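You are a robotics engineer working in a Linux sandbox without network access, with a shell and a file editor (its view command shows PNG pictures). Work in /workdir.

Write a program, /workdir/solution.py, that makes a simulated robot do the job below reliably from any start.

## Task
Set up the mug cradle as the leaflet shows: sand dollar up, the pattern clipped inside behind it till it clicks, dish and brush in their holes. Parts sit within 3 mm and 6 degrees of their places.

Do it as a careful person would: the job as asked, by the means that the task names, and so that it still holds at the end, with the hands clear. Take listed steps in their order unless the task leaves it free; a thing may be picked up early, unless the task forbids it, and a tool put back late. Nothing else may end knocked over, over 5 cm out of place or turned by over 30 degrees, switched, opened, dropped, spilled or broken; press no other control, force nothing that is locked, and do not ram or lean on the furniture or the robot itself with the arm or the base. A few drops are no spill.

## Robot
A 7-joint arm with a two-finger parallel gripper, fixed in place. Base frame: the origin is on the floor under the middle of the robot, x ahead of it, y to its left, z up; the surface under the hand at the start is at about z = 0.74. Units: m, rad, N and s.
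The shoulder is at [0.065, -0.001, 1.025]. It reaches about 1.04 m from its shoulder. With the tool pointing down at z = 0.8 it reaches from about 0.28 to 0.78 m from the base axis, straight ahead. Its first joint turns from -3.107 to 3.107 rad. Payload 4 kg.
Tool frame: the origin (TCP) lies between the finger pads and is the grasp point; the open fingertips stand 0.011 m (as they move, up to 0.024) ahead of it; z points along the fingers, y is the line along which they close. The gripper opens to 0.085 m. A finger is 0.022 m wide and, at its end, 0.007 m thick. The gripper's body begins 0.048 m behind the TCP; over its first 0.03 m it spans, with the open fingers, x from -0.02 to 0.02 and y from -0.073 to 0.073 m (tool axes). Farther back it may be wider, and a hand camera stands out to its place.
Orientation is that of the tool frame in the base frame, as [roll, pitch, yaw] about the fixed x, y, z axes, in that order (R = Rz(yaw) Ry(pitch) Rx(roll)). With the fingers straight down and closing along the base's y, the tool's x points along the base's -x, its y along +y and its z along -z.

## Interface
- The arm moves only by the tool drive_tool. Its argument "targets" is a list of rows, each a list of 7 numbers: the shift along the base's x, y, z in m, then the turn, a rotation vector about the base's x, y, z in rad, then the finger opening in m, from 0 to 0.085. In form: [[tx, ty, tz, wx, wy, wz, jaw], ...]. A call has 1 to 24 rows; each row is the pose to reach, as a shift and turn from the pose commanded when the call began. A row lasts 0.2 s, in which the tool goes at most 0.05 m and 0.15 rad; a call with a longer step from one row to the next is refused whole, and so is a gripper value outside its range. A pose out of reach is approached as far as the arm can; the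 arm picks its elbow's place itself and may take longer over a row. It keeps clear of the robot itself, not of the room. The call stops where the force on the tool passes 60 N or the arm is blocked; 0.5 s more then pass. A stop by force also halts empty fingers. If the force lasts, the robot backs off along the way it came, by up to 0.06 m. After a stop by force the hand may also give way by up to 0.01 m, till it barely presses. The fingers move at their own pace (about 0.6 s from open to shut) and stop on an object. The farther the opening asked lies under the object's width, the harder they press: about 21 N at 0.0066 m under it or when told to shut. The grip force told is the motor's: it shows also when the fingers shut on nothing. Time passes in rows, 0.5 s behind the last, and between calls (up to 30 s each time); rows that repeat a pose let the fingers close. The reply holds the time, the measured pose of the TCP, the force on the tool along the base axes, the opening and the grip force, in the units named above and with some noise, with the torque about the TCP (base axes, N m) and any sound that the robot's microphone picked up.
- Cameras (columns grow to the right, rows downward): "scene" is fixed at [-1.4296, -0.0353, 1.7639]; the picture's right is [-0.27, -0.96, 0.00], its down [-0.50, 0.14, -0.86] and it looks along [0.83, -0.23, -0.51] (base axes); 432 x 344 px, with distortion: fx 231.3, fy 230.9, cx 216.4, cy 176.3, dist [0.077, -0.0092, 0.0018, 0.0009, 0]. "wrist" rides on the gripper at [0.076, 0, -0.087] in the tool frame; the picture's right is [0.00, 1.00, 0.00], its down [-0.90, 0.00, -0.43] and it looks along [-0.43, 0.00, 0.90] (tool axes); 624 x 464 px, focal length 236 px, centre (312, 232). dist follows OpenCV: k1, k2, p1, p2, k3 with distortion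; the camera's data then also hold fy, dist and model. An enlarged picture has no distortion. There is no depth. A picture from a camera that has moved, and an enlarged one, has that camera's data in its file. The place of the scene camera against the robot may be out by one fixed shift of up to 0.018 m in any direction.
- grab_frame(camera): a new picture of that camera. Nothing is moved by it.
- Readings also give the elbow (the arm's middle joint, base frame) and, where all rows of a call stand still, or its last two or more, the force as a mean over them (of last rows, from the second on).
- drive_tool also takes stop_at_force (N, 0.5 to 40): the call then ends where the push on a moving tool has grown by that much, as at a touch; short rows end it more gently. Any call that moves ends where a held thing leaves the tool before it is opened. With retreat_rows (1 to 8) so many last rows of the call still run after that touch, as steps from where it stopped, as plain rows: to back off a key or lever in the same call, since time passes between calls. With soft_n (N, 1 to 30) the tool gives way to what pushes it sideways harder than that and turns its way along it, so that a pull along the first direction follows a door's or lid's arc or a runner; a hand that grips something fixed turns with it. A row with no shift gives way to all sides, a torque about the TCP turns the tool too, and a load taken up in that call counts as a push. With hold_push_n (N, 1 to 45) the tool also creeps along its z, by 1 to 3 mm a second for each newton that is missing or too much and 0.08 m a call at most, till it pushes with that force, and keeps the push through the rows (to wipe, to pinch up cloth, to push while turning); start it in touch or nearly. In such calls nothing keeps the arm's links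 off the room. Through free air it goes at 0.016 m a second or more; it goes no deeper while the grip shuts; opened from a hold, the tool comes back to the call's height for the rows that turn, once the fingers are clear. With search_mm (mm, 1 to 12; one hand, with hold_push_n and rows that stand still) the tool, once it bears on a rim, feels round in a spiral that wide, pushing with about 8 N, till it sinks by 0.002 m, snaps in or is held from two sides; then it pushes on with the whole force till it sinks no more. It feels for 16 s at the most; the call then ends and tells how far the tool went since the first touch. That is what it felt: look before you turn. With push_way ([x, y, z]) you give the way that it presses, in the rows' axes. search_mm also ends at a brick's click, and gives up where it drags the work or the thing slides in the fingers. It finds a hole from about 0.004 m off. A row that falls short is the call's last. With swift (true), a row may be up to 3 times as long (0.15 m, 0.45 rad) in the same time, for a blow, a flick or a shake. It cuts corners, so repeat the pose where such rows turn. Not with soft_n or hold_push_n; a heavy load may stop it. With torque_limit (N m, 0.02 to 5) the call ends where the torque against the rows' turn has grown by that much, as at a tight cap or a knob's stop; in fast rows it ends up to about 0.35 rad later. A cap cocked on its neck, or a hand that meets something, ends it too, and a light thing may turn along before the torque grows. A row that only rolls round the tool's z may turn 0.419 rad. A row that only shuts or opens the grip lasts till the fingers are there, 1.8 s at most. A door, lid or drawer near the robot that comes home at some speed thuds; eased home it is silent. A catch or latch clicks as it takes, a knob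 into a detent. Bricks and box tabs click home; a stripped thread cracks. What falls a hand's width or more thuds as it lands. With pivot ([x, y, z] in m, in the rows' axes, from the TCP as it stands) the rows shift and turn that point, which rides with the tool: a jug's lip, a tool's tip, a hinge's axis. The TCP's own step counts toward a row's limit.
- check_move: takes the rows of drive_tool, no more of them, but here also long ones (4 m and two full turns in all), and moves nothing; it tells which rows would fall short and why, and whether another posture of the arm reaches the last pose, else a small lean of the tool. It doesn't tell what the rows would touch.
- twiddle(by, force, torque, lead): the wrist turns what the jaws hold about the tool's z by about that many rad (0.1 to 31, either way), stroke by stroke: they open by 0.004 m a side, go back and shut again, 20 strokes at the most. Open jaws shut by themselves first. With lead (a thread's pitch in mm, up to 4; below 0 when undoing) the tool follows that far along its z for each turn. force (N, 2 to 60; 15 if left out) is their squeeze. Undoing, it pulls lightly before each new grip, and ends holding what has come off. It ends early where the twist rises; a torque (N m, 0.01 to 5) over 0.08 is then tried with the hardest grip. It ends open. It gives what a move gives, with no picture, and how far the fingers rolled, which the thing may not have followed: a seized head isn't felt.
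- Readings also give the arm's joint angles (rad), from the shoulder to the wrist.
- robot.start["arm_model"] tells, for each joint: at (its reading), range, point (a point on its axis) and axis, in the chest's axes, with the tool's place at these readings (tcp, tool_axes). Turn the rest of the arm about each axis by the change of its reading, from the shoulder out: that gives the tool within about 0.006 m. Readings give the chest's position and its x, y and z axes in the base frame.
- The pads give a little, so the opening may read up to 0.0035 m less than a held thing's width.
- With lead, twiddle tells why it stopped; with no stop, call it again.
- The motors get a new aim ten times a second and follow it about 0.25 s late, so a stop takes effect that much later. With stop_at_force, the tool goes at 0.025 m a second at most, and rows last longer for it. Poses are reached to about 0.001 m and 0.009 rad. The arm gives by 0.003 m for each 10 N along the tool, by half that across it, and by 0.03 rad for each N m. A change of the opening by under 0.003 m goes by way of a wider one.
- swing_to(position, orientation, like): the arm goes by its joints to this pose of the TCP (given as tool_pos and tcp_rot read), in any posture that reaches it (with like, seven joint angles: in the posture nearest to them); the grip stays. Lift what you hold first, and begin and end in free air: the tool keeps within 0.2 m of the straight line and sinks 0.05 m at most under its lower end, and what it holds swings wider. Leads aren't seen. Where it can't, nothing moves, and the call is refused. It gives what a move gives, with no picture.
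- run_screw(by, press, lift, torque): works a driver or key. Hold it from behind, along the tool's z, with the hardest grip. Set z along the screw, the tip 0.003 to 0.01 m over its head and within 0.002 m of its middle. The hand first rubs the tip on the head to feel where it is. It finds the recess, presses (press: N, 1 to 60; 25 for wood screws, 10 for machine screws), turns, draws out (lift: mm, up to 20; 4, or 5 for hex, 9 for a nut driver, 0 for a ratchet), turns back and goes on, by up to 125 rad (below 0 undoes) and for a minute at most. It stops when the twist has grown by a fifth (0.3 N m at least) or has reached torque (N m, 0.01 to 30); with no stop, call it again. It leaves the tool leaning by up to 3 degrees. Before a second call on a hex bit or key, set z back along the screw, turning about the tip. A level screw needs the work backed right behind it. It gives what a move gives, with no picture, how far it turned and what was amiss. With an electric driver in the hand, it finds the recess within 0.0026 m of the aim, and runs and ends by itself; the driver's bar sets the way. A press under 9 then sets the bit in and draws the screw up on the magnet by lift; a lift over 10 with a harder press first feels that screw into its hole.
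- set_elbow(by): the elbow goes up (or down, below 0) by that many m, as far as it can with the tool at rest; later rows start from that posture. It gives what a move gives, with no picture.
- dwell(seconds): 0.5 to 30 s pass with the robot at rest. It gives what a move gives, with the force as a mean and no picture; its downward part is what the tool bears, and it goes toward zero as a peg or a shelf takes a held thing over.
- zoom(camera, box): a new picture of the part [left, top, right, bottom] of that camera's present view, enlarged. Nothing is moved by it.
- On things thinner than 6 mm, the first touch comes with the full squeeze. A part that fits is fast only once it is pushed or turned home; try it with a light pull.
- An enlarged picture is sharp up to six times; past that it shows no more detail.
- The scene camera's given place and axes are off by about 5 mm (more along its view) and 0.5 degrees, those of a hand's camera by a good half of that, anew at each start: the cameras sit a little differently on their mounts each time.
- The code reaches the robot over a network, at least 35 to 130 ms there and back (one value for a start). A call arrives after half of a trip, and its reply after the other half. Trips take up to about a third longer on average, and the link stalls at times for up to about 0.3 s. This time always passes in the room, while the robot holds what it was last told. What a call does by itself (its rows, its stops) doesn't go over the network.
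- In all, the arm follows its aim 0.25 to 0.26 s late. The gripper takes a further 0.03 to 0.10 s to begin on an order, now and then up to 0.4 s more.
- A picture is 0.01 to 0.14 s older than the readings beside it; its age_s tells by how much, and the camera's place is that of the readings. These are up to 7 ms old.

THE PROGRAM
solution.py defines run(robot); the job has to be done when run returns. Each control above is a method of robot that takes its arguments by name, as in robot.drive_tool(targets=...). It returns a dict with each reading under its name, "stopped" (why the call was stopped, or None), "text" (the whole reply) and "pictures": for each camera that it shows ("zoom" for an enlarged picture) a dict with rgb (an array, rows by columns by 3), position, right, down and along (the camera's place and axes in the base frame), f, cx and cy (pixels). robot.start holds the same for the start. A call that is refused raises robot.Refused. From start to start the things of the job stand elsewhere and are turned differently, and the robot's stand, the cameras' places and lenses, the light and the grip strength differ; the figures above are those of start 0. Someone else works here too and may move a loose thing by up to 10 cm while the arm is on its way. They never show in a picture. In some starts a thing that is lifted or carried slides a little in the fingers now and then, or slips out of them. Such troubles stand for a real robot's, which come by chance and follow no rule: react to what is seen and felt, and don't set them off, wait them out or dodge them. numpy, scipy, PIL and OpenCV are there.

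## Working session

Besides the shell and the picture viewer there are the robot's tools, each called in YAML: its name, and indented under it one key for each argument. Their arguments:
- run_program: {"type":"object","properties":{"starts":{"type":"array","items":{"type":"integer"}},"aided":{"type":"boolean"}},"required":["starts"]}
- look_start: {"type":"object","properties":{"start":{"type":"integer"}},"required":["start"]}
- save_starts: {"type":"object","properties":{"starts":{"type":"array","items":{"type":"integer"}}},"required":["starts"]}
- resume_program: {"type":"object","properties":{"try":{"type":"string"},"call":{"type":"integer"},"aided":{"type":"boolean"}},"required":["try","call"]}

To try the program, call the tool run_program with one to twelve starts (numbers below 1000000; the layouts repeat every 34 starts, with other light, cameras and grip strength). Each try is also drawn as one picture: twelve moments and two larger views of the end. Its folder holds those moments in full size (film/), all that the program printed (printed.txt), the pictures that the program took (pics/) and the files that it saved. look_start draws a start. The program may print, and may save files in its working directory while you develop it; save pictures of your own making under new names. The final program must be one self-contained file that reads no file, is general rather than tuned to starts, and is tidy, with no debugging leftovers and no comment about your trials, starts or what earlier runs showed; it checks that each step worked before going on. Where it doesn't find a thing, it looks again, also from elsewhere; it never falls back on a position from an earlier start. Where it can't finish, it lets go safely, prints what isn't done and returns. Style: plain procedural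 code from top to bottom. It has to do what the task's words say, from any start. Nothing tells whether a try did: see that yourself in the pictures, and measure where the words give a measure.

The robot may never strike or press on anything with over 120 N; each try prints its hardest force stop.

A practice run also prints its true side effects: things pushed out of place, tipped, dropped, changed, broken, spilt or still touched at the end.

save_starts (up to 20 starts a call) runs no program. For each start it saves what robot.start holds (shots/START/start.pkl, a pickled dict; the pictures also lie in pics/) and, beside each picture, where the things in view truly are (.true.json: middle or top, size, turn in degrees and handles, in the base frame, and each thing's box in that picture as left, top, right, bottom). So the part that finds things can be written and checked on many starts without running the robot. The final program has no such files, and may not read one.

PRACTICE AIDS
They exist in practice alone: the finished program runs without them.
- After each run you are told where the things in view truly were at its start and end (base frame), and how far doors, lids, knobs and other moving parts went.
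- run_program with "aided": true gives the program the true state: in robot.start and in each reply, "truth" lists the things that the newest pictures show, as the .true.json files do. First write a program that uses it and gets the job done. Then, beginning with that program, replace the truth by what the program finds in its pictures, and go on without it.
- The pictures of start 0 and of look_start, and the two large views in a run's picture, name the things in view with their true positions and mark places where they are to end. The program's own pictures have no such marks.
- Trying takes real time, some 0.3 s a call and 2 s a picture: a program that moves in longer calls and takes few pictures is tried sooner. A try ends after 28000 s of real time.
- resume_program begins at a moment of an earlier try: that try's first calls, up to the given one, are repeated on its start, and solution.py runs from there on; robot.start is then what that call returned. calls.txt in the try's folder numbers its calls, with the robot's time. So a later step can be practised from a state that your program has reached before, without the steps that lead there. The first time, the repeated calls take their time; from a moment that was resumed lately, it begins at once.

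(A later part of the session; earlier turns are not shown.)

```bash
cd /workdir && cat src/80_steps.py
```

```text
# ---------------------------------------------------------------- picking and placing

def fit_resting(views, name, pose):
    """Fits a part that rests about at a pose; a mug on the saddles can only slide along them and roll."""
    kind = KINDS[name]
    views = [uncovered(view, [name, "clip stand", *(("mug", "clip") if name in ("mug", "clip") else ())]) for view in views]
    if on_saddles(name):
        return fit_part(views, kind, pose, (0.6, 0.3, 4, 0.3, 0.3, 3), pose)
    spin = 3 if kind not in MUGS and (SYMMETRY[kind] <= 2 or pose[2, 2] < 0.7) else 0
    return fit_part(views, kind, pose, (3, 3, 0, 0, 0, spin), shift(apply(pose, marks(kind)[0].mean(0))))


def look_at_part(robot, name, pose):
    """The corrected pose of a resting part, or None where it is not seen there."""
    fitted, share = fit_resting([snap(robot, part_corners(name, pose))], name, pose)
    dbg("look at", name, inverse(pose) @ fitted, share)
    return fitted if share > 0.4 and gap(pose, fitted)[0] < (0.012 if share > 0.7 else 0.006) else None


def come_over(robot, tool, joints):
    """Travels to a pose in a posture like the given one."""
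    tool = eased(tool)
    joints = solve_joints(tool, joints)
    if joints is not None:
        travel(robot, tool, joints)
        raise_elbow(robot)
    if gap(state["tool"], tool) @ np.array([1, 0.1]) > 0.01:
        raise Trouble("the place is out of reach")


def back_off(robot, kind, pose):
    start = state["aim"]
    first, second = (eased(step @ start) for step in way_out(kind, pose))
    drive(robot, line(start, first, 0.008) + line(first, second, 0.02) + [second] * 2)


def close_in(robot, name, pose, grip):
    """Brings the open fingers round a part and shuts them; gives the part's pose, or None where that fails."""
    arrive(robot, eased(way_out(KINDS[name], pose)[0] @ pose @ grip.pose), 0.015)
    if grip.opening - grip.width < 0.015:
        pose = look_at_part(robot, name, pose)
    if pose is None or (feel(robot, true_aim(pose @ grip.pose)) and gap(state["tool"], pose @ grip.pose)[0] > 3 * MM):
        return None
    if KINDS[name] not in ("peg", "brush") or not upright(pose):
        pose = look_at_part(robot, name, pose)
    if pose is not None:
        move(robot, true_aim(pose @ grip.pose))
        set_jaw(robot, 0)
        dbg("gripped", state["opening"], state["force"])
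        if abs(state["opening"] - grip.width + MM) < 3 * MM:
            return pose
        set_jaw(robot, grip.opening)
    return None


def take(robot, name, way):
    """Takes hold of a part, checking by sight and by touch that it is where it was."""
    kind, pose, grip = KINDS[name], way["start"], way["grip"]
    state["jaw"] = grip.opening
    state["misses"].append(pose @ grip.pose)
    come_over(robot, way_out(kind, pose)[1] @ pose @ grip.pose, way["start joints"])
    seen = look_at_part(robot, name, pose)
    if seen is not None:
        seen = close_in(robot, name, seen, grip)
        if seen is None:
            back_off(robot, kind, pose)
    if seen is None:
        state["lost"].add(name)
        raise Trouble(f"the {name} is not where it was")
    held = inverse(state["tool"]) @ seen
    state.update(held=name, way=way, grip=shift(-Y * (held @ grip.pose)[1, 3]) @ held, origin=seen, boards=np.zeros((0, 3)))
    del state["seen"][name], state["misses"][-1]


def look_in_hand(robot):
    """Corrects the place of the held part between the fingers, where it may have slid or sagged."""
    name, tool = state["held"], state["tool"]
    pose = tool @ state["grip"]
    view = snap(robot, part_corners(name, pose, 0.02))
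    if name in (*MUGS, "clip"):
        spread = (4, 0.3, 4, 0.3, 3, 0.3) if name == "clip" else (3, 1, 3, 2, 4, 2)
        guesses = [shift(-Z * drop * MM) @ pose for drop in (0, 6, 12)]
    else:
        spread = (3, 0.2, 3, 0.5, 8, 0.5)
        guesses = [tool @ turn(Y * sag * DEG) @ state["grip"] for sag in (0, -8, 8, -20, 20)]
    fits = [fit_part([view], KINDS[name], guess, spread, tool) for guess in guesses]
    fitted, share = max(fits, key=lambda fit: fit[1] - 15 * gap(fit[0], pose)[0] * (name in (*MUGS, "clip")))
    dbg("in hand", inverse(pose) @ fitted, share)
    if share > 0.4:
        state["grip"] = inverse(tool) @ fitted


def lift(robot):
    low, high = shift(Z * 0.016) @ state["aim"], eased(shift(Z * 0.07) @ state["aim"])
    drive(robot, line(state["aim"], low, 0.004) + line(low, high, 0.018))


def carry(robot, way):
    """Takes the held part to its first stop over the seat, following the base if that has been moved."""
    lift(robot)
    for _ in range(3):
        seat = state["base"] @ way["end"]
        come_over(robot, way_in(KINDS[state["held"]], seat)[1] @ seat @ inverse(state["grip"]), way["end joints"])
        if not over_base(seat) or track_base([snap(robot, base_corners())]):
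            return
        find_base(robot)
    raise Trouble("the cradle base does not stay in its place")


def lower(robot, pose, start, force):
    """Lowers the held part from that high over a pose until it bears; gives where it stopped, from the pose."""
    tool = pose @ inverse(state["grip"])
    move(robot, true_aim(eased(shift(Z * start) @ tool)), 0.004)
    feel(robot, true_aim(eased(shift(Z * (start - MM)) @ tool)), force)
    feel(robot, true_aim(shift(-Z * 0.005) @ tool), force, 0.0017)
    return (state["tool"] @ state["grip"] - pose)[:3, 3]


def insert(robot, seat):
    """Feels the held part into its hole, trying after each touch on the rim where the hole is then likeliest.

    The first touch is beside the hole: it levels the part and tells how far it has slid down in the fingers.
    Where a peg touches lower than before, its chamfer has dipped into the hole close by.
    """
    across = unit(np.cross(state["tool"][:3, 1], Z))
    aside = np.cross(Z, across)
    offsets = level_grid(np.zeros(3), 9 * MM, 0.25 * MM)
    belief = (1 + (offsets @ across / (2.2 * MM)) ** 2) ** -1.5 * (1 + (offsets @ aside / (1.1 * MM)) ** 2) ** -2.5
    offset, start, heights = aside * 5 * MM, 0.045, []
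    for _ in range(32):
        stop = offset + lower(robot, shift(offset) @ seat, start, 4)
        dbg("   tap", np.array([stop @ across, stop @ aside, stop[2]]) * 1e3, state["force"])
        if stop[2] < HOLE_DEPTH / 2:
            state["grip"] = inverse(state["tool"]) @ seat
            return
        state["grip"] = shift(-state["tool"][2, :3] * max(stop[2] - HOLE_DEPTH, 0)) @ state["grip"]
        heights.append(state["tool"][2, 3])
        distance = np.linalg.norm((offsets - stop)[..., :2], axis=2) / MM
        if KINDS[state["held"]] == "peg":
            dip = (max(np.median(heights), heights[0] - 0.3 * MM) - heights[-1]) / MM
            belief *= 0.1 + np.exp(-((dip - np.clip(2.3 - distance, 0, 1.8)) / 0.7) ** 2)
        belief *= 1 - 0.95 * np.exp(-(distance / 0.9) ** 2)
        offset, start = offsets.reshape(-1, 3)[np.argmax(cv2.GaussianBlur(belief, (0, 0), 2.5))], HOLE_DEPTH + 3 * MM
    raise Trouble(f"the {state['held']} does not go into its hole")


def hover(robot, pose, heights):
    """Holds the part over a pose at one height after another, going by how it is seen to sit in the fingers."""
    for height in heights:
        look_in_hand(robot)
        arrive(robot, eased(shift(Z * height) @ pose @ inverse(state["grip"])), 0.008)
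    look_in_hand(robot)


def set_down(robot, pose, force):
    """Lowers the held part till it bears in the given pose."""
    hover(robot, pose, (0.016, 0.012))
    stop = lower(robot, pose, 0.008, force)
    dbg("   set down", stop @ state["base"][:3, :3] * 1e3, state["force"])
    if stop[2] > 8 * MM:
        raise Trouble(f"the {state['held']} does not come down into its place")
    state["grip"] = inverse(state["tool"]) @ pose


def release(robot):
    name, pose = state["held"], state["tool"] @ state["grip"]
    state["held"], state["seen"][name] = None, pose
    set_jaw(robot, min(state["opening"] + (0.01 if name == "mug" else 0.02), WIDE))
    back_off(robot, KINDS[name], pose)


def push_clip(robot, seat, grip, first, limit):
    """Pushes the clip along the mug till it clicks or the force is at the limit; gives how hard it bore down.

    It bears down twice as hard as it pushes, or the mug would slide. The first stroke is that many mm long.
    """
    def at(down, depth):
        return seat @ shift(np.array([0, down, -depth]) * MM) @ grip

    down, depth = first + 1, first - 1
    while True:
        drive(robot, line(state["aim"], at(down, depth), 0.0031) + [at(down, depth)] * 3)
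        _, bearing_down, pushing = state["force"] @ seat[:3, :3] * [1, -1, 1]
        dbg("   push", depth, down, bearing_down, pushing, apply(inverse(seat), (state["tool"] @ inverse(grip))[:3, 3]) * 1e3)
        if state["clicked"] or max(pushing, bearing_down / 2 - 1.5, depth - 6) > limit or down > 8 + bearing_down:
            break
        share = np.clip(0.4 + (2 * pushing - bearing_down) / 9, 0.1, 0.9)
        down, depth = down + 3 * share, depth + 3 * (1 - share)
    move(robot, at(-1, depth - 0.6 * pushing), 0.0025)
    return bearing_down


def look_at_mug(robot):
    mug = look_at_part(robot, "mug", state["seen"]["mug"])
    if mug is None:
        state["lost"].add("mug")
        raise Trouble("the mug is not where it was")
    state["seen"]["mug"] = mug


def hang_clip(robot):
    """Slides the card into the mug until the clip's leg is felt to bear on the outside of the wall."""
    near, far = way_in("clip", seat_of("clip"))
    for _ in range(3):
        look_in_hand(robot)
        for stop, low in ((far, 5 * MM), (near, 0)):
            look_at_mug(robot)
            arrive(robot, eased(stop @ seat_of("clip") @ shift(Y * low) @ CLIP_ENTRY @ inverse(state["grip"])), 0.01)
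        look_in_hand(robot)
        seat, grip = seat_of("clip"), inverse(state["grip"])
        move(robot, seat @ shift(Z * 3 * MM) @ CLIP_ENTRY @ grip, 0.002)
        if push_clip(robot, seat, grip, 0.5, 3) > 3:
            return
        arrive(robot, near @ seat @ CLIP_ENTRY @ grip, 0.003)
        arrive(robot, eased(far @ seat @ grip), 0.008)
    raise Trouble("the clip does not go onto the rim")


def click_clip(robot):
    """Pushes the hanging clip home with the shut fingertips, which also pushes the mug back a little."""
    seat = seat_of("clip")
    way = plan("clip", seat, seat, pushes())
    if way["cost"] == np.inf:
        raise Trouble("the clip is out of the fingertips' reach")
    push = way["grip"].pose
    dbg("PLAN push", way["cost"], push, way["start joints"])
    come_over(robot, way_out("clip", seat)[1] @ seat @ push, way["start joints"])
    look_at_mug(robot)
    seat = seat_of("clip")
    if look_at_part(robot, "clip", seat) is None:
        state["lost"].add("clip")
        raise Trouble("the clip did not stay on the rim")
    state["jaw"] = 0
    ready = seat @ push @ shift(-Z * 0.012)
    arrive(robot, ready)
    move(robot, ready @ shift(Z * 0.009), 0.003)
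    push_clip(robot, seat, push, 8, 16)
    move(robot, ready, 0.003)
    state["jaw"] = OPENINGS["clip"]
    back_off(robot, "clip", seat)
    state["seen"]["mug"] = state["seen"]["mug"] @ shift(-Z * 3 * MM)
    look_at_mug(robot)
    state["seen"]["clip"] = seat_of("clip")
    if not state["clicked"]:
        raise Trouble("the clip does not click")


# ---------------------------------------------------------------- checking the work

def seat_of(name):
    return state["seen"]["mug"] @ CLIP_SEAT if name == "clip" else state["base"] @ SEATS[name]


def near_seat(name, distance, angle, ahead=0):
    """Whether a part was last seen that near, in mm and degrees, to its place or to one ahead of it."""
    if name in state["lost"] or name not in state["seen"]:
        return False
    kind, pose = KINDS[name], state["seen"][name]
    seat = min(likenesses(kind, seat_of(name) @ shift(Z * ahead)), key=lambda twin: gap(twin, pose)[1])
    turned = gap(seat, pose)[1] if SYMMETRY[kind] <= 2 else angle_between(seat[:3, 2], pose[:3, 2])
    return np.linalg.norm(apply(pose - seat, np.vstack(SHAPES[kind]).mean(0))) < distance * MM and turned < angle * DEG


def on_saddles(name):
    return name in MUGS and near_seat(name, 20, 15)


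def mug_in_cradle():
    return any(map(on_saddles, MUGS))


def done(name):
    """Whether a step is done; saddles that lean under the mug are righted by bedding the mug anew."""
    if name == "mug":
        return near_seat(name, 3.5, 4, PUSH_ROOM) or (on_saddles(name) and near_seat("clip", 8, 15))
    if name == "clipped mug":
        return near_seat(name, 2, 4) and all(near_seat(saddle, 3, 5) for saddle in PARTS[:2])
    return name != "clip" and (near_seat(name, 3, 4) or (name in PARTS[:2] and mug_in_cradle()))


def steps():
    """The leaflet's steps; mug and clip count as one thing for as long as the clip is fast."""
    seen, lost = state["seen"], state["lost"]
    old, new = MUGS if state["clicked"] else MUGS[::-1]
    if old in seen:
        seen[new] = seen.pop(old)
        seen["clip"] = seen[new] @ CLIP_SEAT
        if old in lost:
            lost ^= {old, new}
    if not state["clicked"]:
        return PARTS
    seen.pop("clip", None)
    return [*PARTS[:4], "clipped mug", *PARTS[6:]]


def inspect(robot):
    """Measures from three sides how the parts sit on the base; one that the mug hides stays as it was last seen."""
    names = [name for name in steps() if name != "clip" and near_seat(name, 20, 15)]
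    hidden = PARTS[:4] * mug_in_cradle()
    for _ in range(3):
        middle = apply(state["base"], [-0.08, 0, 0.04])
        views = look_round(robot, middle, 0.3, np.vstack([base_corners()] + [part_corners(name, seat_of(name)) for name in names]))
        if track_base(views):
            break
        find_base(robot)
    for name in names:
        if name in MUGS:
            pose, share = fit_resting(views, name, state["seen"][name])
        else:
            pose, share = fit_part([uncovered(view, [name]) for view in views], KINDS[name], seat_of(name), (0.5, 0.5, 1, 1, 1, 1))
        dbg("inspect", name, inverse(seat_of(name)) @ pose, share)
        if share > (0.6 if name in hidden else 0.4):
            state["seen"][name] = pose
        elif name not in hidden:
            state["lost"].add(name)


def slide(robot, name, touch, step, joints):
    """Sets the shut fingertips on a fallen part and draws it along."""
    dbg("SLIDE", touch, step * 1e3)
    state["jaw"] = 0
    come_over(robot, shift(Z * 0.07) @ touch, joints)
    arrive(robot, shift(Z * 0.014) @ touch, 0.012)
    if feel(robot, shift(-Z * 0.005) @ touch, 2.5, 0.0017):
        move(robot, shift(-Z * 2.3 * MM) @ state["aim"])
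        dbg("  pressing", state["force"])
        feel(robot, shift(step) @ state["aim"], 12)
        dbg("  slid", state["force"])
        state["seen"][name] = shift(step) @ state["seen"][name]
    lift(robot)
    study(robot, name)


def fetch(robot, name):
    """Takes hold of a part with a grip that suits the place where it is to go."""
    if not near_seat(name, 20, 15) and (name in ("mug", "clip", "brush") or not upright(state["seen"][name])):
        study(robot, name)
        if name == "clip":
            note_clip_stand()
        elif name == "mug":
            state["cleared"].append(state["seen"][name][:3, 3])
        elif KINDS[name] in ("saddle", "peg", "brush") and not upright(state["seen"][name]) and (way := plan_slide(name)):
            slide(robot, name, *way)
    way = choose_way(name, seat_of(name))
    dbg("PLAN", name, way["stopover"], way["cost"], way["grip"].pose, way["start joints"], way["end joints"])
    take(robot, name, way)


def deliver(robot, name):
    """Brings the held part to its place and lets it go; the mug gets room behind it if the clip is still to come."""
    way = state["way"]
    if name in MUGS and gap(state["tool"] @ state["grip"], seat_of(name))[0] < 0.03:
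        arrive(robot, shift(Z * 0.014) @ state["aim"], 0.004)
    else:
        carry(robot, way)
    end = state["base"] @ way["end"]
    if way["stopover"]:
        set_down(robot, end, 2.5)
    elif name == "clip":
        hang_clip(robot)
    elif name in MUGS:
        set_down(robot, end @ shift(Z * PUSH_ROOM * (name == "mug")), 6)
    else:
        if not upright(state["origin"]):
            hover(robot, end, (0.04, 0.03))
        insert(robot, end)
    release(robot)


def install(robot, name):
    """One try at a step of the leaflet."""
    if name in state["lost"]:
        find(robot, name)
    if not done(name) and not (name == "clip" and near_seat(name, 8, 15)):
        if not state["held"]:
            fetch(robot, name)
        deliver(robot, name)
        if state["way"]["stopover"]:
            return
    if name == "clip":
        click_clip(robot)
    if name not in (*PARTS[:3], "dish") or look_at_part(robot, name, state["seen"][name]) is None:
        inspect(robot)


def put_back(robot):
    """Sets the held part down where it was taken from."""
    origin = state["origin"]
    lift(robot)
    come_over(robot, shift(Z * 0.08) @ origin @ inverse(state["grip"]), state["way"]["start joints"])
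    if state["held"] == "clip":
        hover(robot, origin @ shift(Y * 8 * MM), (0.075, 0.016))
    if upright(origin) and state["held"] in HOLES and 3 * MM < origin[2, 3] - state["table"] < 14 * MM:
        insert(robot, origin)
    else:
        set_down(robot, origin, 3)
    release(robot)


def let_go(robot):
    """Leaves the hand empty and clear of the work."""
    if state["held"]:
        feel(robot, shift(-Z * 0.3) @ state["aim"], 3)
        release(robot)
    lift(robot)


def attempt(robot, action, *arguments):
    """Runs an action and tells whether it went through."""
    try:
        action(robot, *arguments)
    except (Trouble, robot.Refused) as trouble:
        dbg("TROUBLE", trouble)
        print(f"Trouble: {trouble}.")
        return False
    return True


def open_steps():
    return [name for name in steps() if not done(name)]


def run(robot):
    begin(robot)
    surveyed = any(attempt(robot, survey) for _ in range(3))
    tries = dict.fromkeys(KINDS, 0)
    while surveyed and open_steps():
        name = state["held"] or open_steps()[0]
        tries[name] += 1
        if tries[name] > MOST_TRIES:
            break
        if not attempt(robot, install, name) and state["held"] and tries[name] % 2 == 0:
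            attempt(robot, put_back)
    attempt(robot, let_go)
    print(f"Not done: {', '.join(open_steps())}." if open_steps() else "The cradle is set up.")
```

```bash
cd /workdir && cat src/10_geometry.py src/20_models.py src/30_arm.py
```

```text
"""Sets up the glass painting cradle: saddles, pegs, mug, pattern clip, dish and brush.

Poses are 4 x 4 matrices in the robot's base frame; lengths are in metres.
"""
from collections import namedtuple
from functools import cache

import cv2
import numpy as np
from scipy.ndimage import gaussian_filter1d
from scipy.spatial import ConvexHull
from scipy.spatial.transform import Rotation

MM = 0.001
DEG = np.pi / 180
X, Y, Z = np.eye(3)
TABLE = 0.74
WIDE = 0.085
MOST_TRIES = 8
MAST = np.array([[(-0.075, 0.145, 0.7), (-0.025, 0.195, 1.6)], [(-0.06, 0.07, 1.49), (0.05, 0.27, 1.62)]])

Grip = namedtuple("Grip", "cost pose width opening")
state = {}


class Trouble(Exception):
    """A step did not work out."""


# ---------------------------------------------------------------- geometry

def unit(v):
    return v / (np.linalg.norm(v, axis=-1, keepdims=True) + 1e-12)


def ramp(value, low, high):
    return np.clip((value - low) / (high - low), 0, 1)


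def shift(v):
    pose = np.eye(4)
    pose[:3, 3] = v
    return pose


def turn(rotvec):
    pose = np.eye(4)
    pose[:3, :3] = cv2.Rodrigues(np.asarray(rotvec, float))[0]
    return pose


def rotvec_of(pose):
    return Rotation.from_matrix(pose[:3, :3]).as_rotvec()


def frame(origin, z, x):
    """The pose at origin with the given z axis and its x axis as near to x as can be."""
    z = unit(np.asarray(z, float))
    x = unit(x - z * (x @ z))
    pose = shift(origin)
    pose[:3, :3] = np.column_stack([x, np.cross(z, x), z])
    return pose


def inverse(pose):
    return np.linalg.inv(pose)


def apply(pose, points):
    return np.asarray(points) @ pose[:3, :3].T + pose[:3, 3]


def heading(angle):
    return np.stack([np.cos(angle), np.sin(angle), np.zeros_like(angle)], -1)


def bearing(v):
    return np.arctan2(v[1], v[0])


def angle_between(a, b):
    return np.arccos(np.clip(unit(a) @ unit(b), -1, 1))


def gap(a, b):
    """Distance and angle between two poses."""
    return np.linalg.norm(a[:3, 3] - b[:3, 3]), np.linalg.norm(rotvec_of(inverse(a) @ b))


def ring(radius, z, count=36):
    return heading(np.arange(count) * 2 * np.pi / count) * radius + Z * z


def box(xs, ys, zs):
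    return np.array([[x, y, z] for x in xs for y in ys for z in zs], float)


def box_distances(boxes, points):
    """For each box, given by its low and high corner, the distance to the nearest of the points."""
    outside = np.maximum(np.maximum(boxes[:, None, 0] - points, points - boxes[:, None, 1]), 0)
    return np.sqrt(np.min(np.sum(outside ** 2, 2), 1))


def lathe(profile):
    """The points of a round convex body from (radius, height) pairs in mm."""
    return np.vstack([ring(r, z) for r, z in profile]) * MM


# ---------------------------------------------------------------- the kit

KINDS = {"rear saddle": "saddle", "front saddle": "saddle", "foot peg": "peg", "handle peg": "peg",
         "mug": "mug", "clip": "clip", "dish": "dish", "brush": "brush",
         "clipped mug": "clipped mug", "clip stand": "stand"}
PARTS = list(KINDS)[:8]
MUGS = ("mug", "clipped mug")

# The cradle's frame lies in the middle of the base's top face; the mug's mouth faces +x.
BASE_HALF = np.array([134.6, 104.6]) * MM
BASE_THICK = 20 * MM
BOARD_THICK = 18 * MM
STAND_HEIGHT = 98.3 * MM
WOOD = np.array([213, 165, 112])
HOLE_DEPTH = 10 * MM
SLOT_HALF = np.array([6.7, 60.6]) * MM
HOLES = {name: np.array([x, y, 0]) * MM for name, x, y in (
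    ("rear saddle", -52, -12), ("front saddle", -0.1, -12), ("foot peg", -92, -12),
    ("handle peg", -17.6, 77.5), ("dish", 87.8, -49.9), ("brush", 97.8, 60))}
BORES = {"peg": 8.6 * MM, "dish": 25.7 * MM, "brush": 6.8 * MM}

# The mug's frame lies in its foot, with x to the handle and y to the sand dollar.
RIM_RADIUS = 54.4 * MM
MUG_HEIGHT = 94.3 * MM
TAPER = 5 * DEG
HANDLE = np.array([[x, 0, z] for x, z in ((57, 80), (65, 83), (75, 84), (84, 78), (90, 67), (89.5, 55),
                                          (85, 44), (77, 35), (67, 29), (55, 25))]) * MM
# Half outlines of the sand dollar and the pattern card: the way round the wall, and the depth under the rim.
EMBLEM = np.array([(0, 58), (7, 55.3), (14, 50), (20, 42.5), (21.2, 38), (20.5, 29), (17.5, 22), (14, 16.5)]) * MM
CARD = np.array([(0, 61.5), (26.5, 61.5), (29.4, 3.6), (9, 3.6)]) * MM

# The clip's frame lies under its block, with y to the card's hollow side; this is its place on the mug.
CLIP_SEAT = shift([0, RIM_RADIUS, MUG_HEIGHT]) @ turn(Z * np.pi)
# It goes on a little high and tipped, so that its card guides the rim in between its legs.
CLIP_ENTRY = shift(-Y * 2.2 * MM) @ turn(X * 3 * DEG)
# Pushing it home moves the mug back by about this much.
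PUSH_ROOM = 3 * MM
SEATS = {name: shift(middle - Z * HOLE_DEPTH) for name, middle in HOLES.items()}
SEATS["mug"] = SEATS["clipped mug"] = frame(np.array([-82.7, -12, 72.4]) * MM, [np.cos(7 * DEG), 0, np.sin(7 * DEG)], Y)

# Each shape is a list of convex pieces, with z up as the part stands on its board.
HORN = np.array([[x, y, z] for x in (-5.9, 5.9)
                 for y, z in ((0, 0), (59.7, 0), (59.7, 66.5), (52.1, 66.5), (0, 14.3))]) * MM
BLOCK = np.vstack([(np.array([6, 5.4, 7]) + 2 * unit(box((0, 1), (0, 1), (0, 1))[1:])) * corner + Z * 9
                   for corner in box((-1, 1), (-1, 1), (-1, 1))]) * MM
SHAPES = {
    "saddle": [HORN, HORN * [1, -1, 1]],
    "peg": [lathe([(6.3, 0), (7.9, 1.6), (7.9, 81), (6.3, 82.6)])],
    "mug": [lathe([(30, 0), (44, 9), (49.5, 22), (56, 94.3)]), np.vstack([HANDLE + Y * 5 * MM, HANDLE - Y * 5 * MM])],
    "clip": [BLOCK, box((-7.5, 7.5), (-5.5, -3.3), (1, -9.3)) * MM],
    "dish": [lathe([(25, 0), (25, 24)])],
    "brush": [lathe([(6, 0), (6, 85), (5.5, 102)]), lathe([(4, 124), (4.7, 133), (3.6, 142), (0.6, 150)])],
    "stand": [box((-12, 12), (-2, 2), (0, -80)) * MM],
}
SHAPES["clipped mug"] = SHAPES["mug"] + [apply(CLIP_SEAT, BLOCK)]
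# These pieces take up room but are not of the part's colour.
TRIMS = {"clip": [np.vstack([box((-28, 28), (11, 16), (-4, -62)), box((-8, 8), (3,), (-4, -62))]) * MM],
         "brush": [lathe([(5.4, 102), (4.4, 124)])]}
WIDTHS = {"saddle": 0.012, "peg": 0.016, "mug": 0.006, "clip": 0.016, "clipped mug": 0.016, "dish": 0.05, "brush": 0.012}
OPENINGS = {"saddle": 0.036, "peg": 0.045, "mug": 0.025, "clip": 0.04, "clipped mug": 0.04, "dish": 0.072, "brush": 0.045}
# How many turns about its z leave a part looking the same.
SYMMETRY = {"saddle": 2, "peg": 18, "mug": 1, "clip": 1, "clipped mug": 1, "dish": 18, "brush": 18}
# How a loose part may rest: the height of its frame over the table, and its tilt about x.
RESTS = {kind: [shift(Z * height * MM) @ turn(X * tilt * DEG) for height, tilt in rests] for kind, rests in {
    "saddle": [(6, 0), (18, 0)], "peg": [(6, 0), (18, 0)], "brush": [(6, 0), (18, 0)], "mug": [(18, 0), (0, 0)],
    "dish": [(18, 0), (10, 0), (0, 0)], "clip": [(98.2, -5.7), (79.4, 2), (61.4, 2)],
    "clipped mug": [(18, 0), (0, 0)]}.items()}
# How a part is set down to be gripped anew, and where the base has room for that.
STOPOVERS = {kind: shift(Z * height * MM) @ turn(X * 90 * DEG) @ shift(-Z * middle * MM)
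             for kind, height, middle in (("saddle", 59.7, 33), ("peg", 7.9, 41), ("brush", 6, 75), ("dish", 25, 12))}
FREE_PLACES = np.array([(52, 25, 0), (-95, 62, 0), (45, -62, 0)]) * MM
END_FOR_END = shift(Z * 82.6 * MM) @ turn(X * np.pi)


def body(kind):
    return SHAPES[kind] + TRIMS.get(kind, [])


def depth_outside(pieces, points):
    """How far points lie outside a shape; below zero inside it."""
    planes = [ConvexHull(piece).equations for piece in pieces]
    return np.min([(points @ p[:, :3].T + p[:, 3]).max(1) for p in planes], 0)


def lattice(pieces, spacing, margin):
    """Evenly spaced points through the box round a shape."""
    low, high = np.vstack(pieces).min(0) - margin, np.vstack(pieces).max(0) + margin
    return box(*[np.linspace(a, b, int((b - a) / spacing) + 2) for a, b in zip(low, high)])


@cache
def surface_points(kind):
    """Points spread over a part, to keep the arm clear of it."""
    points = lattice(body(kind), 9 * MM, 0)
    return np.vstack([points[abs(depth_outside(body(kind), points) + 2 * MM) < 2.5 * MM]]
                     + [piece[::3] if len(piece) > 30 else piece for piece in body(kind)])


def wall_edges(half, radius):
    """Points round a figure on a wall with that radius at the rim, directions out of it, and the wall's normals."""
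    length = np.r_[0, np.cumsum(np.linalg.norm(np.diff(half, axis=0), axis=1))]
    half = np.column_stack([np.interp(np.arange(0.7 * MM, length[-1], 1.5 * MM), length, column) for column in half.T])
    way, depth = np.vstack([half[::-1] * [-1, 1], half]).T
    radius = radius - depth * TAPER
    facing = heading(np.pi / 2 - way / radius)
    points = facing * radius[:, None] + Z * (MUG_HEIGHT - depth[:, None])
    return points, unit(np.cross(facing, np.gradient(points, axis=0))), facing


# ---------------------------------------------------------------- the arm

def forward(joints):
    """The tool's pose, and a point on each joint's axis with that axis."""
    model = state["arm"]
    chain, points, axes = state["chest"], [], []
    for point, axis, angle in zip(model["point"], model["axis"], joints - model["at"]):
        points.append(apply(chain, point))
        axes.append(chain[:3, :3] @ axis)
        link = turn(axis * angle)
        link[:3, 3] = point - link[:3, :3] @ point
        chain = chain @ link
    return chain @ model["tool"], np.array(points), np.array(axes)


def solve_joints(pose, seed):
    """Joint angles near the seed that reach the pose, or None."""
    low, high = state["arm"]["range"].T
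    weight = np.array([1, 1, 0.4, 1, 1, 1, 1])
    joints = np.array(seed, float)
    for _ in range(40):
        tool, points, axes = forward(joints)
        error = np.r_[pose[:3, 3] - tool[:3, 3], 0.3 * rotvec_of(pose @ inverse(tool))]
        if np.linalg.norm(error) < 0.3 * MM:
            return joints
        jacobian = np.vstack([np.cross(axes, tool[:3, 3] - points).T, 0.3 * axes.T]) * weight
        step = weight * (jacobian.T @ np.linalg.solve(jacobian @ jacobian.T + 1e-4 * np.eye(6), error))
        joints = np.clip(joints + step * min(1, 0.5 / abs(step).max()), low + 0.08, high - 0.08)
    return None


def strain(joints):
    """How near a posture is to the joints' ends, a low elbow, a straight wrist or the robot's own mast."""
    low, high = state["arm"]["range"].T
    points = forward(joints)[1]
    room = box_distances(MAST, np.vstack([points[2], np.linspace(points[3], points[5], 5), points[6]])).min()
    return (np.sum(((2 * joints - low - high) / (high - low)) ** 8) + joints[2] ** 2 + np.exp(-(joints[5] / 0.3) ** 2)
            + (max(0.1 - room, 0) / 0.035) ** 2)


def postures(pose):
    """The elbow-up postures that reach a pose, the easiest first."""
    wrist = pose[:3, 3] - 0.31 * pose[:3, 2] - state["shoulder"]
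    bend = np.arccos(np.clip((wrist @ wrist - 0.421 ** 2 - 0.314 ** 2) / (2 * 0.421 * 0.314), -0.8, 0.98))
    lean = angle_between(wrist, Z) - np.arctan2(0.314 * np.sin(bend), 0.421 + 0.314 * np.cos(bend))
    seed = np.array([bearing(wrist), lean, 0, bend, 0, 0, 0])
    tool, _, axes = forward(seed)
    local = frame(np.zeros(3), axes[4], np.cross(axes[5], axes[4]))
    a, b, c = Rotation.from_matrix((inverse(local) @ pose @ inverse(tool) @ local)[:3, :3]).as_euler("ZYZ")
    c *= np.sign(axes[4] @ axes[6])
    found = []
    for angles in ([a, b, c], [a + np.pi, -b, c + np.pi]):
        seed[4:] = (np.array(angles) + np.pi) % (2 * np.pi) - np.pi
        joints = solve_joints(pose, seed)
        if joints is not None:
            found.append(joints)
    return sorted(found, key=strain)


def eased(tool):
    """The pose, leaned about its TCP as far as is needed to keep the elbow bent."""
    axis = unit(np.cross(Z, tool[:3, :3].T @ (tool[:3, 3] - state["shoulder"])))
    for _ in range(25):
        if np.linalg.norm(apply(tool, -0.31 * Z) - state["shoulder"]) > 0.724:
            tool = tool @ turn(axis * DEG)
    return tool


def note(reply):
    """Keeps the readings of a reply."""
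    tool = shift(reply["tool_pos"])
    tool[:3, :3] = Rotation.from_euler("xyz", reply["tcp_rot"]).as_matrix()
    state.update(tool=tool, joints=np.array(reply["joint angles"]), opening=reply["opening"],
                 force=np.array(reply.get("mean force", reply["contact_force"])))
    sound = str(reply.get("heard"))
    if "snap" in sound or "pop" in sound:
        state["clicked"] = sound.rfind("snap") > sound.rfind("pop")
    return reply


def check_hold(reply):
    name = state["held"]
    if name and (reply["opening"] < state["way"]["grip"].width * 0.5 or "left the tool" in reply["text"]):
        state["seen"][name] = state["tool"] @ state["grip"]
        state["lost"].add(name)
        state.update(held=None, aim=state["tool"] if reply["stopped"] else state["aim"])
        raise Trouble(f"the {name} slipped out of the fingers")


def point_of_stop(poses):
    """The commanded pose after a stop: on the line of the rows, as far along as the tool got."""
    fine = [pose for a, b in zip(poses, poses[1:]) for pose in line(a, b, 0.5 * MM)]
    nearest = min(fine, key=lambda pose: gap(pose, state["tool"]) @ np.array([1, 0.1]))
    return nearest if gap(nearest, state["tool"]) @ np.array([1, 0.1]) < 4 * MM else state["tool"]


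def drive(robot, poses, **options):
    """Drives the tool through the poses, one to a row; ends early where a call is stopped."""
    for first in range(0, len(poses), 24):
        part, aim = poses[first:first + 24], state["aim"]
        rows = [np.r_[p[:3, 3] - aim[:3, 3], rotvec_of(p @ inverse(aim)), state["jaw"]].tolist() for p in part]
        reply = note(robot.drive_tool(targets=rows, **options))
        astray = reply["stopped"] or "out of reach" in reply["text"]
        state["aim"] = point_of_stop([aim] + part) if astray else part[-1]
        check_hold(reply)
        if astray:
            break
    return reply


def line(start, end, step=0.04):
    """Poses along the straight way from start to end."""
    distance, angle = gap(start, end)
    count = max(1, int(np.ceil(max(distance / step, angle / 0.13))))
    twist = rotvec_of(inverse(start) @ end)
    return [shift((end[:3, 3] - start[:3, 3]) * k) @ start @ turn(twist * k) for k in np.arange(1, count + 1) / count]


def move(robot, pose, step=0.04, **options):
    return drive(robot, line(state["aim"], pose, step), **options)


def arrive(robot, pose, step=0.02):
    """Moves in free air and lets the arm come to rest."""
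    return drive(robot, line(state["aim"], pose, step) + [pose] * 2)


def feel(robot, pose, force=5, step=0.005):
    """Moves until the pose is reached or something is touched; tells whether it was."""
    return bool(move(robot, pose, step, stop_at_force=force)["stopped"])


def true_aim(pose):
    """The pose to ask for so that the tool, with the error that it has now, reaches one close by."""
    return state["aim"] @ inverse(state["tool"]) @ pose


def set_jaw(robot, opening, rows=2):
    state["jaw"] = opening
    return drive(robot, [state["aim"]] * rows)


def begin(robot):
    start = robot.start
    model = {key: np.array(start["arm_model"][key], float) for key in ("at", "range", "point", "axis", "tcp", "tool_axes")}
    model["axis"] = unit(model["axis"])
    model["tool"] = frame(model["tcp"], model["tool_axes"][2], model["tool_axes"][0])
    axes = np.array(start["chest axes"], float)
    state.clear()
    state.update(arm=model, chest=frame(start["chest position"], axes[2], axes[0]), jaw=WIDE, table=TABLE,
                 seen={}, lost=set(PARTS), held=None, clicked=False, misses=[], cleared=[], boards=np.zeros((0, 3)))
    state["shoulder"] = apply(state["chest"], [*model["point"][0, :2], model["point"][1, 2]])
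    note(start)
    state["aim"] = state["tool"]
    picture = start["pictures"].get("wrist") or robot.grab_frame(camera="wrist")["pictures"]["wrist"]
    state["lens"] = {"f": picture["f"], "centre": np.array([picture["cx"], picture["cy"]]),
                     "size": np.array(picture["rgb"].shape[1::-1])}
    state["eye"] = inverse(state["tool"]) @ frame(picture["position"], picture["along"], np.array(picture["right"]))
```

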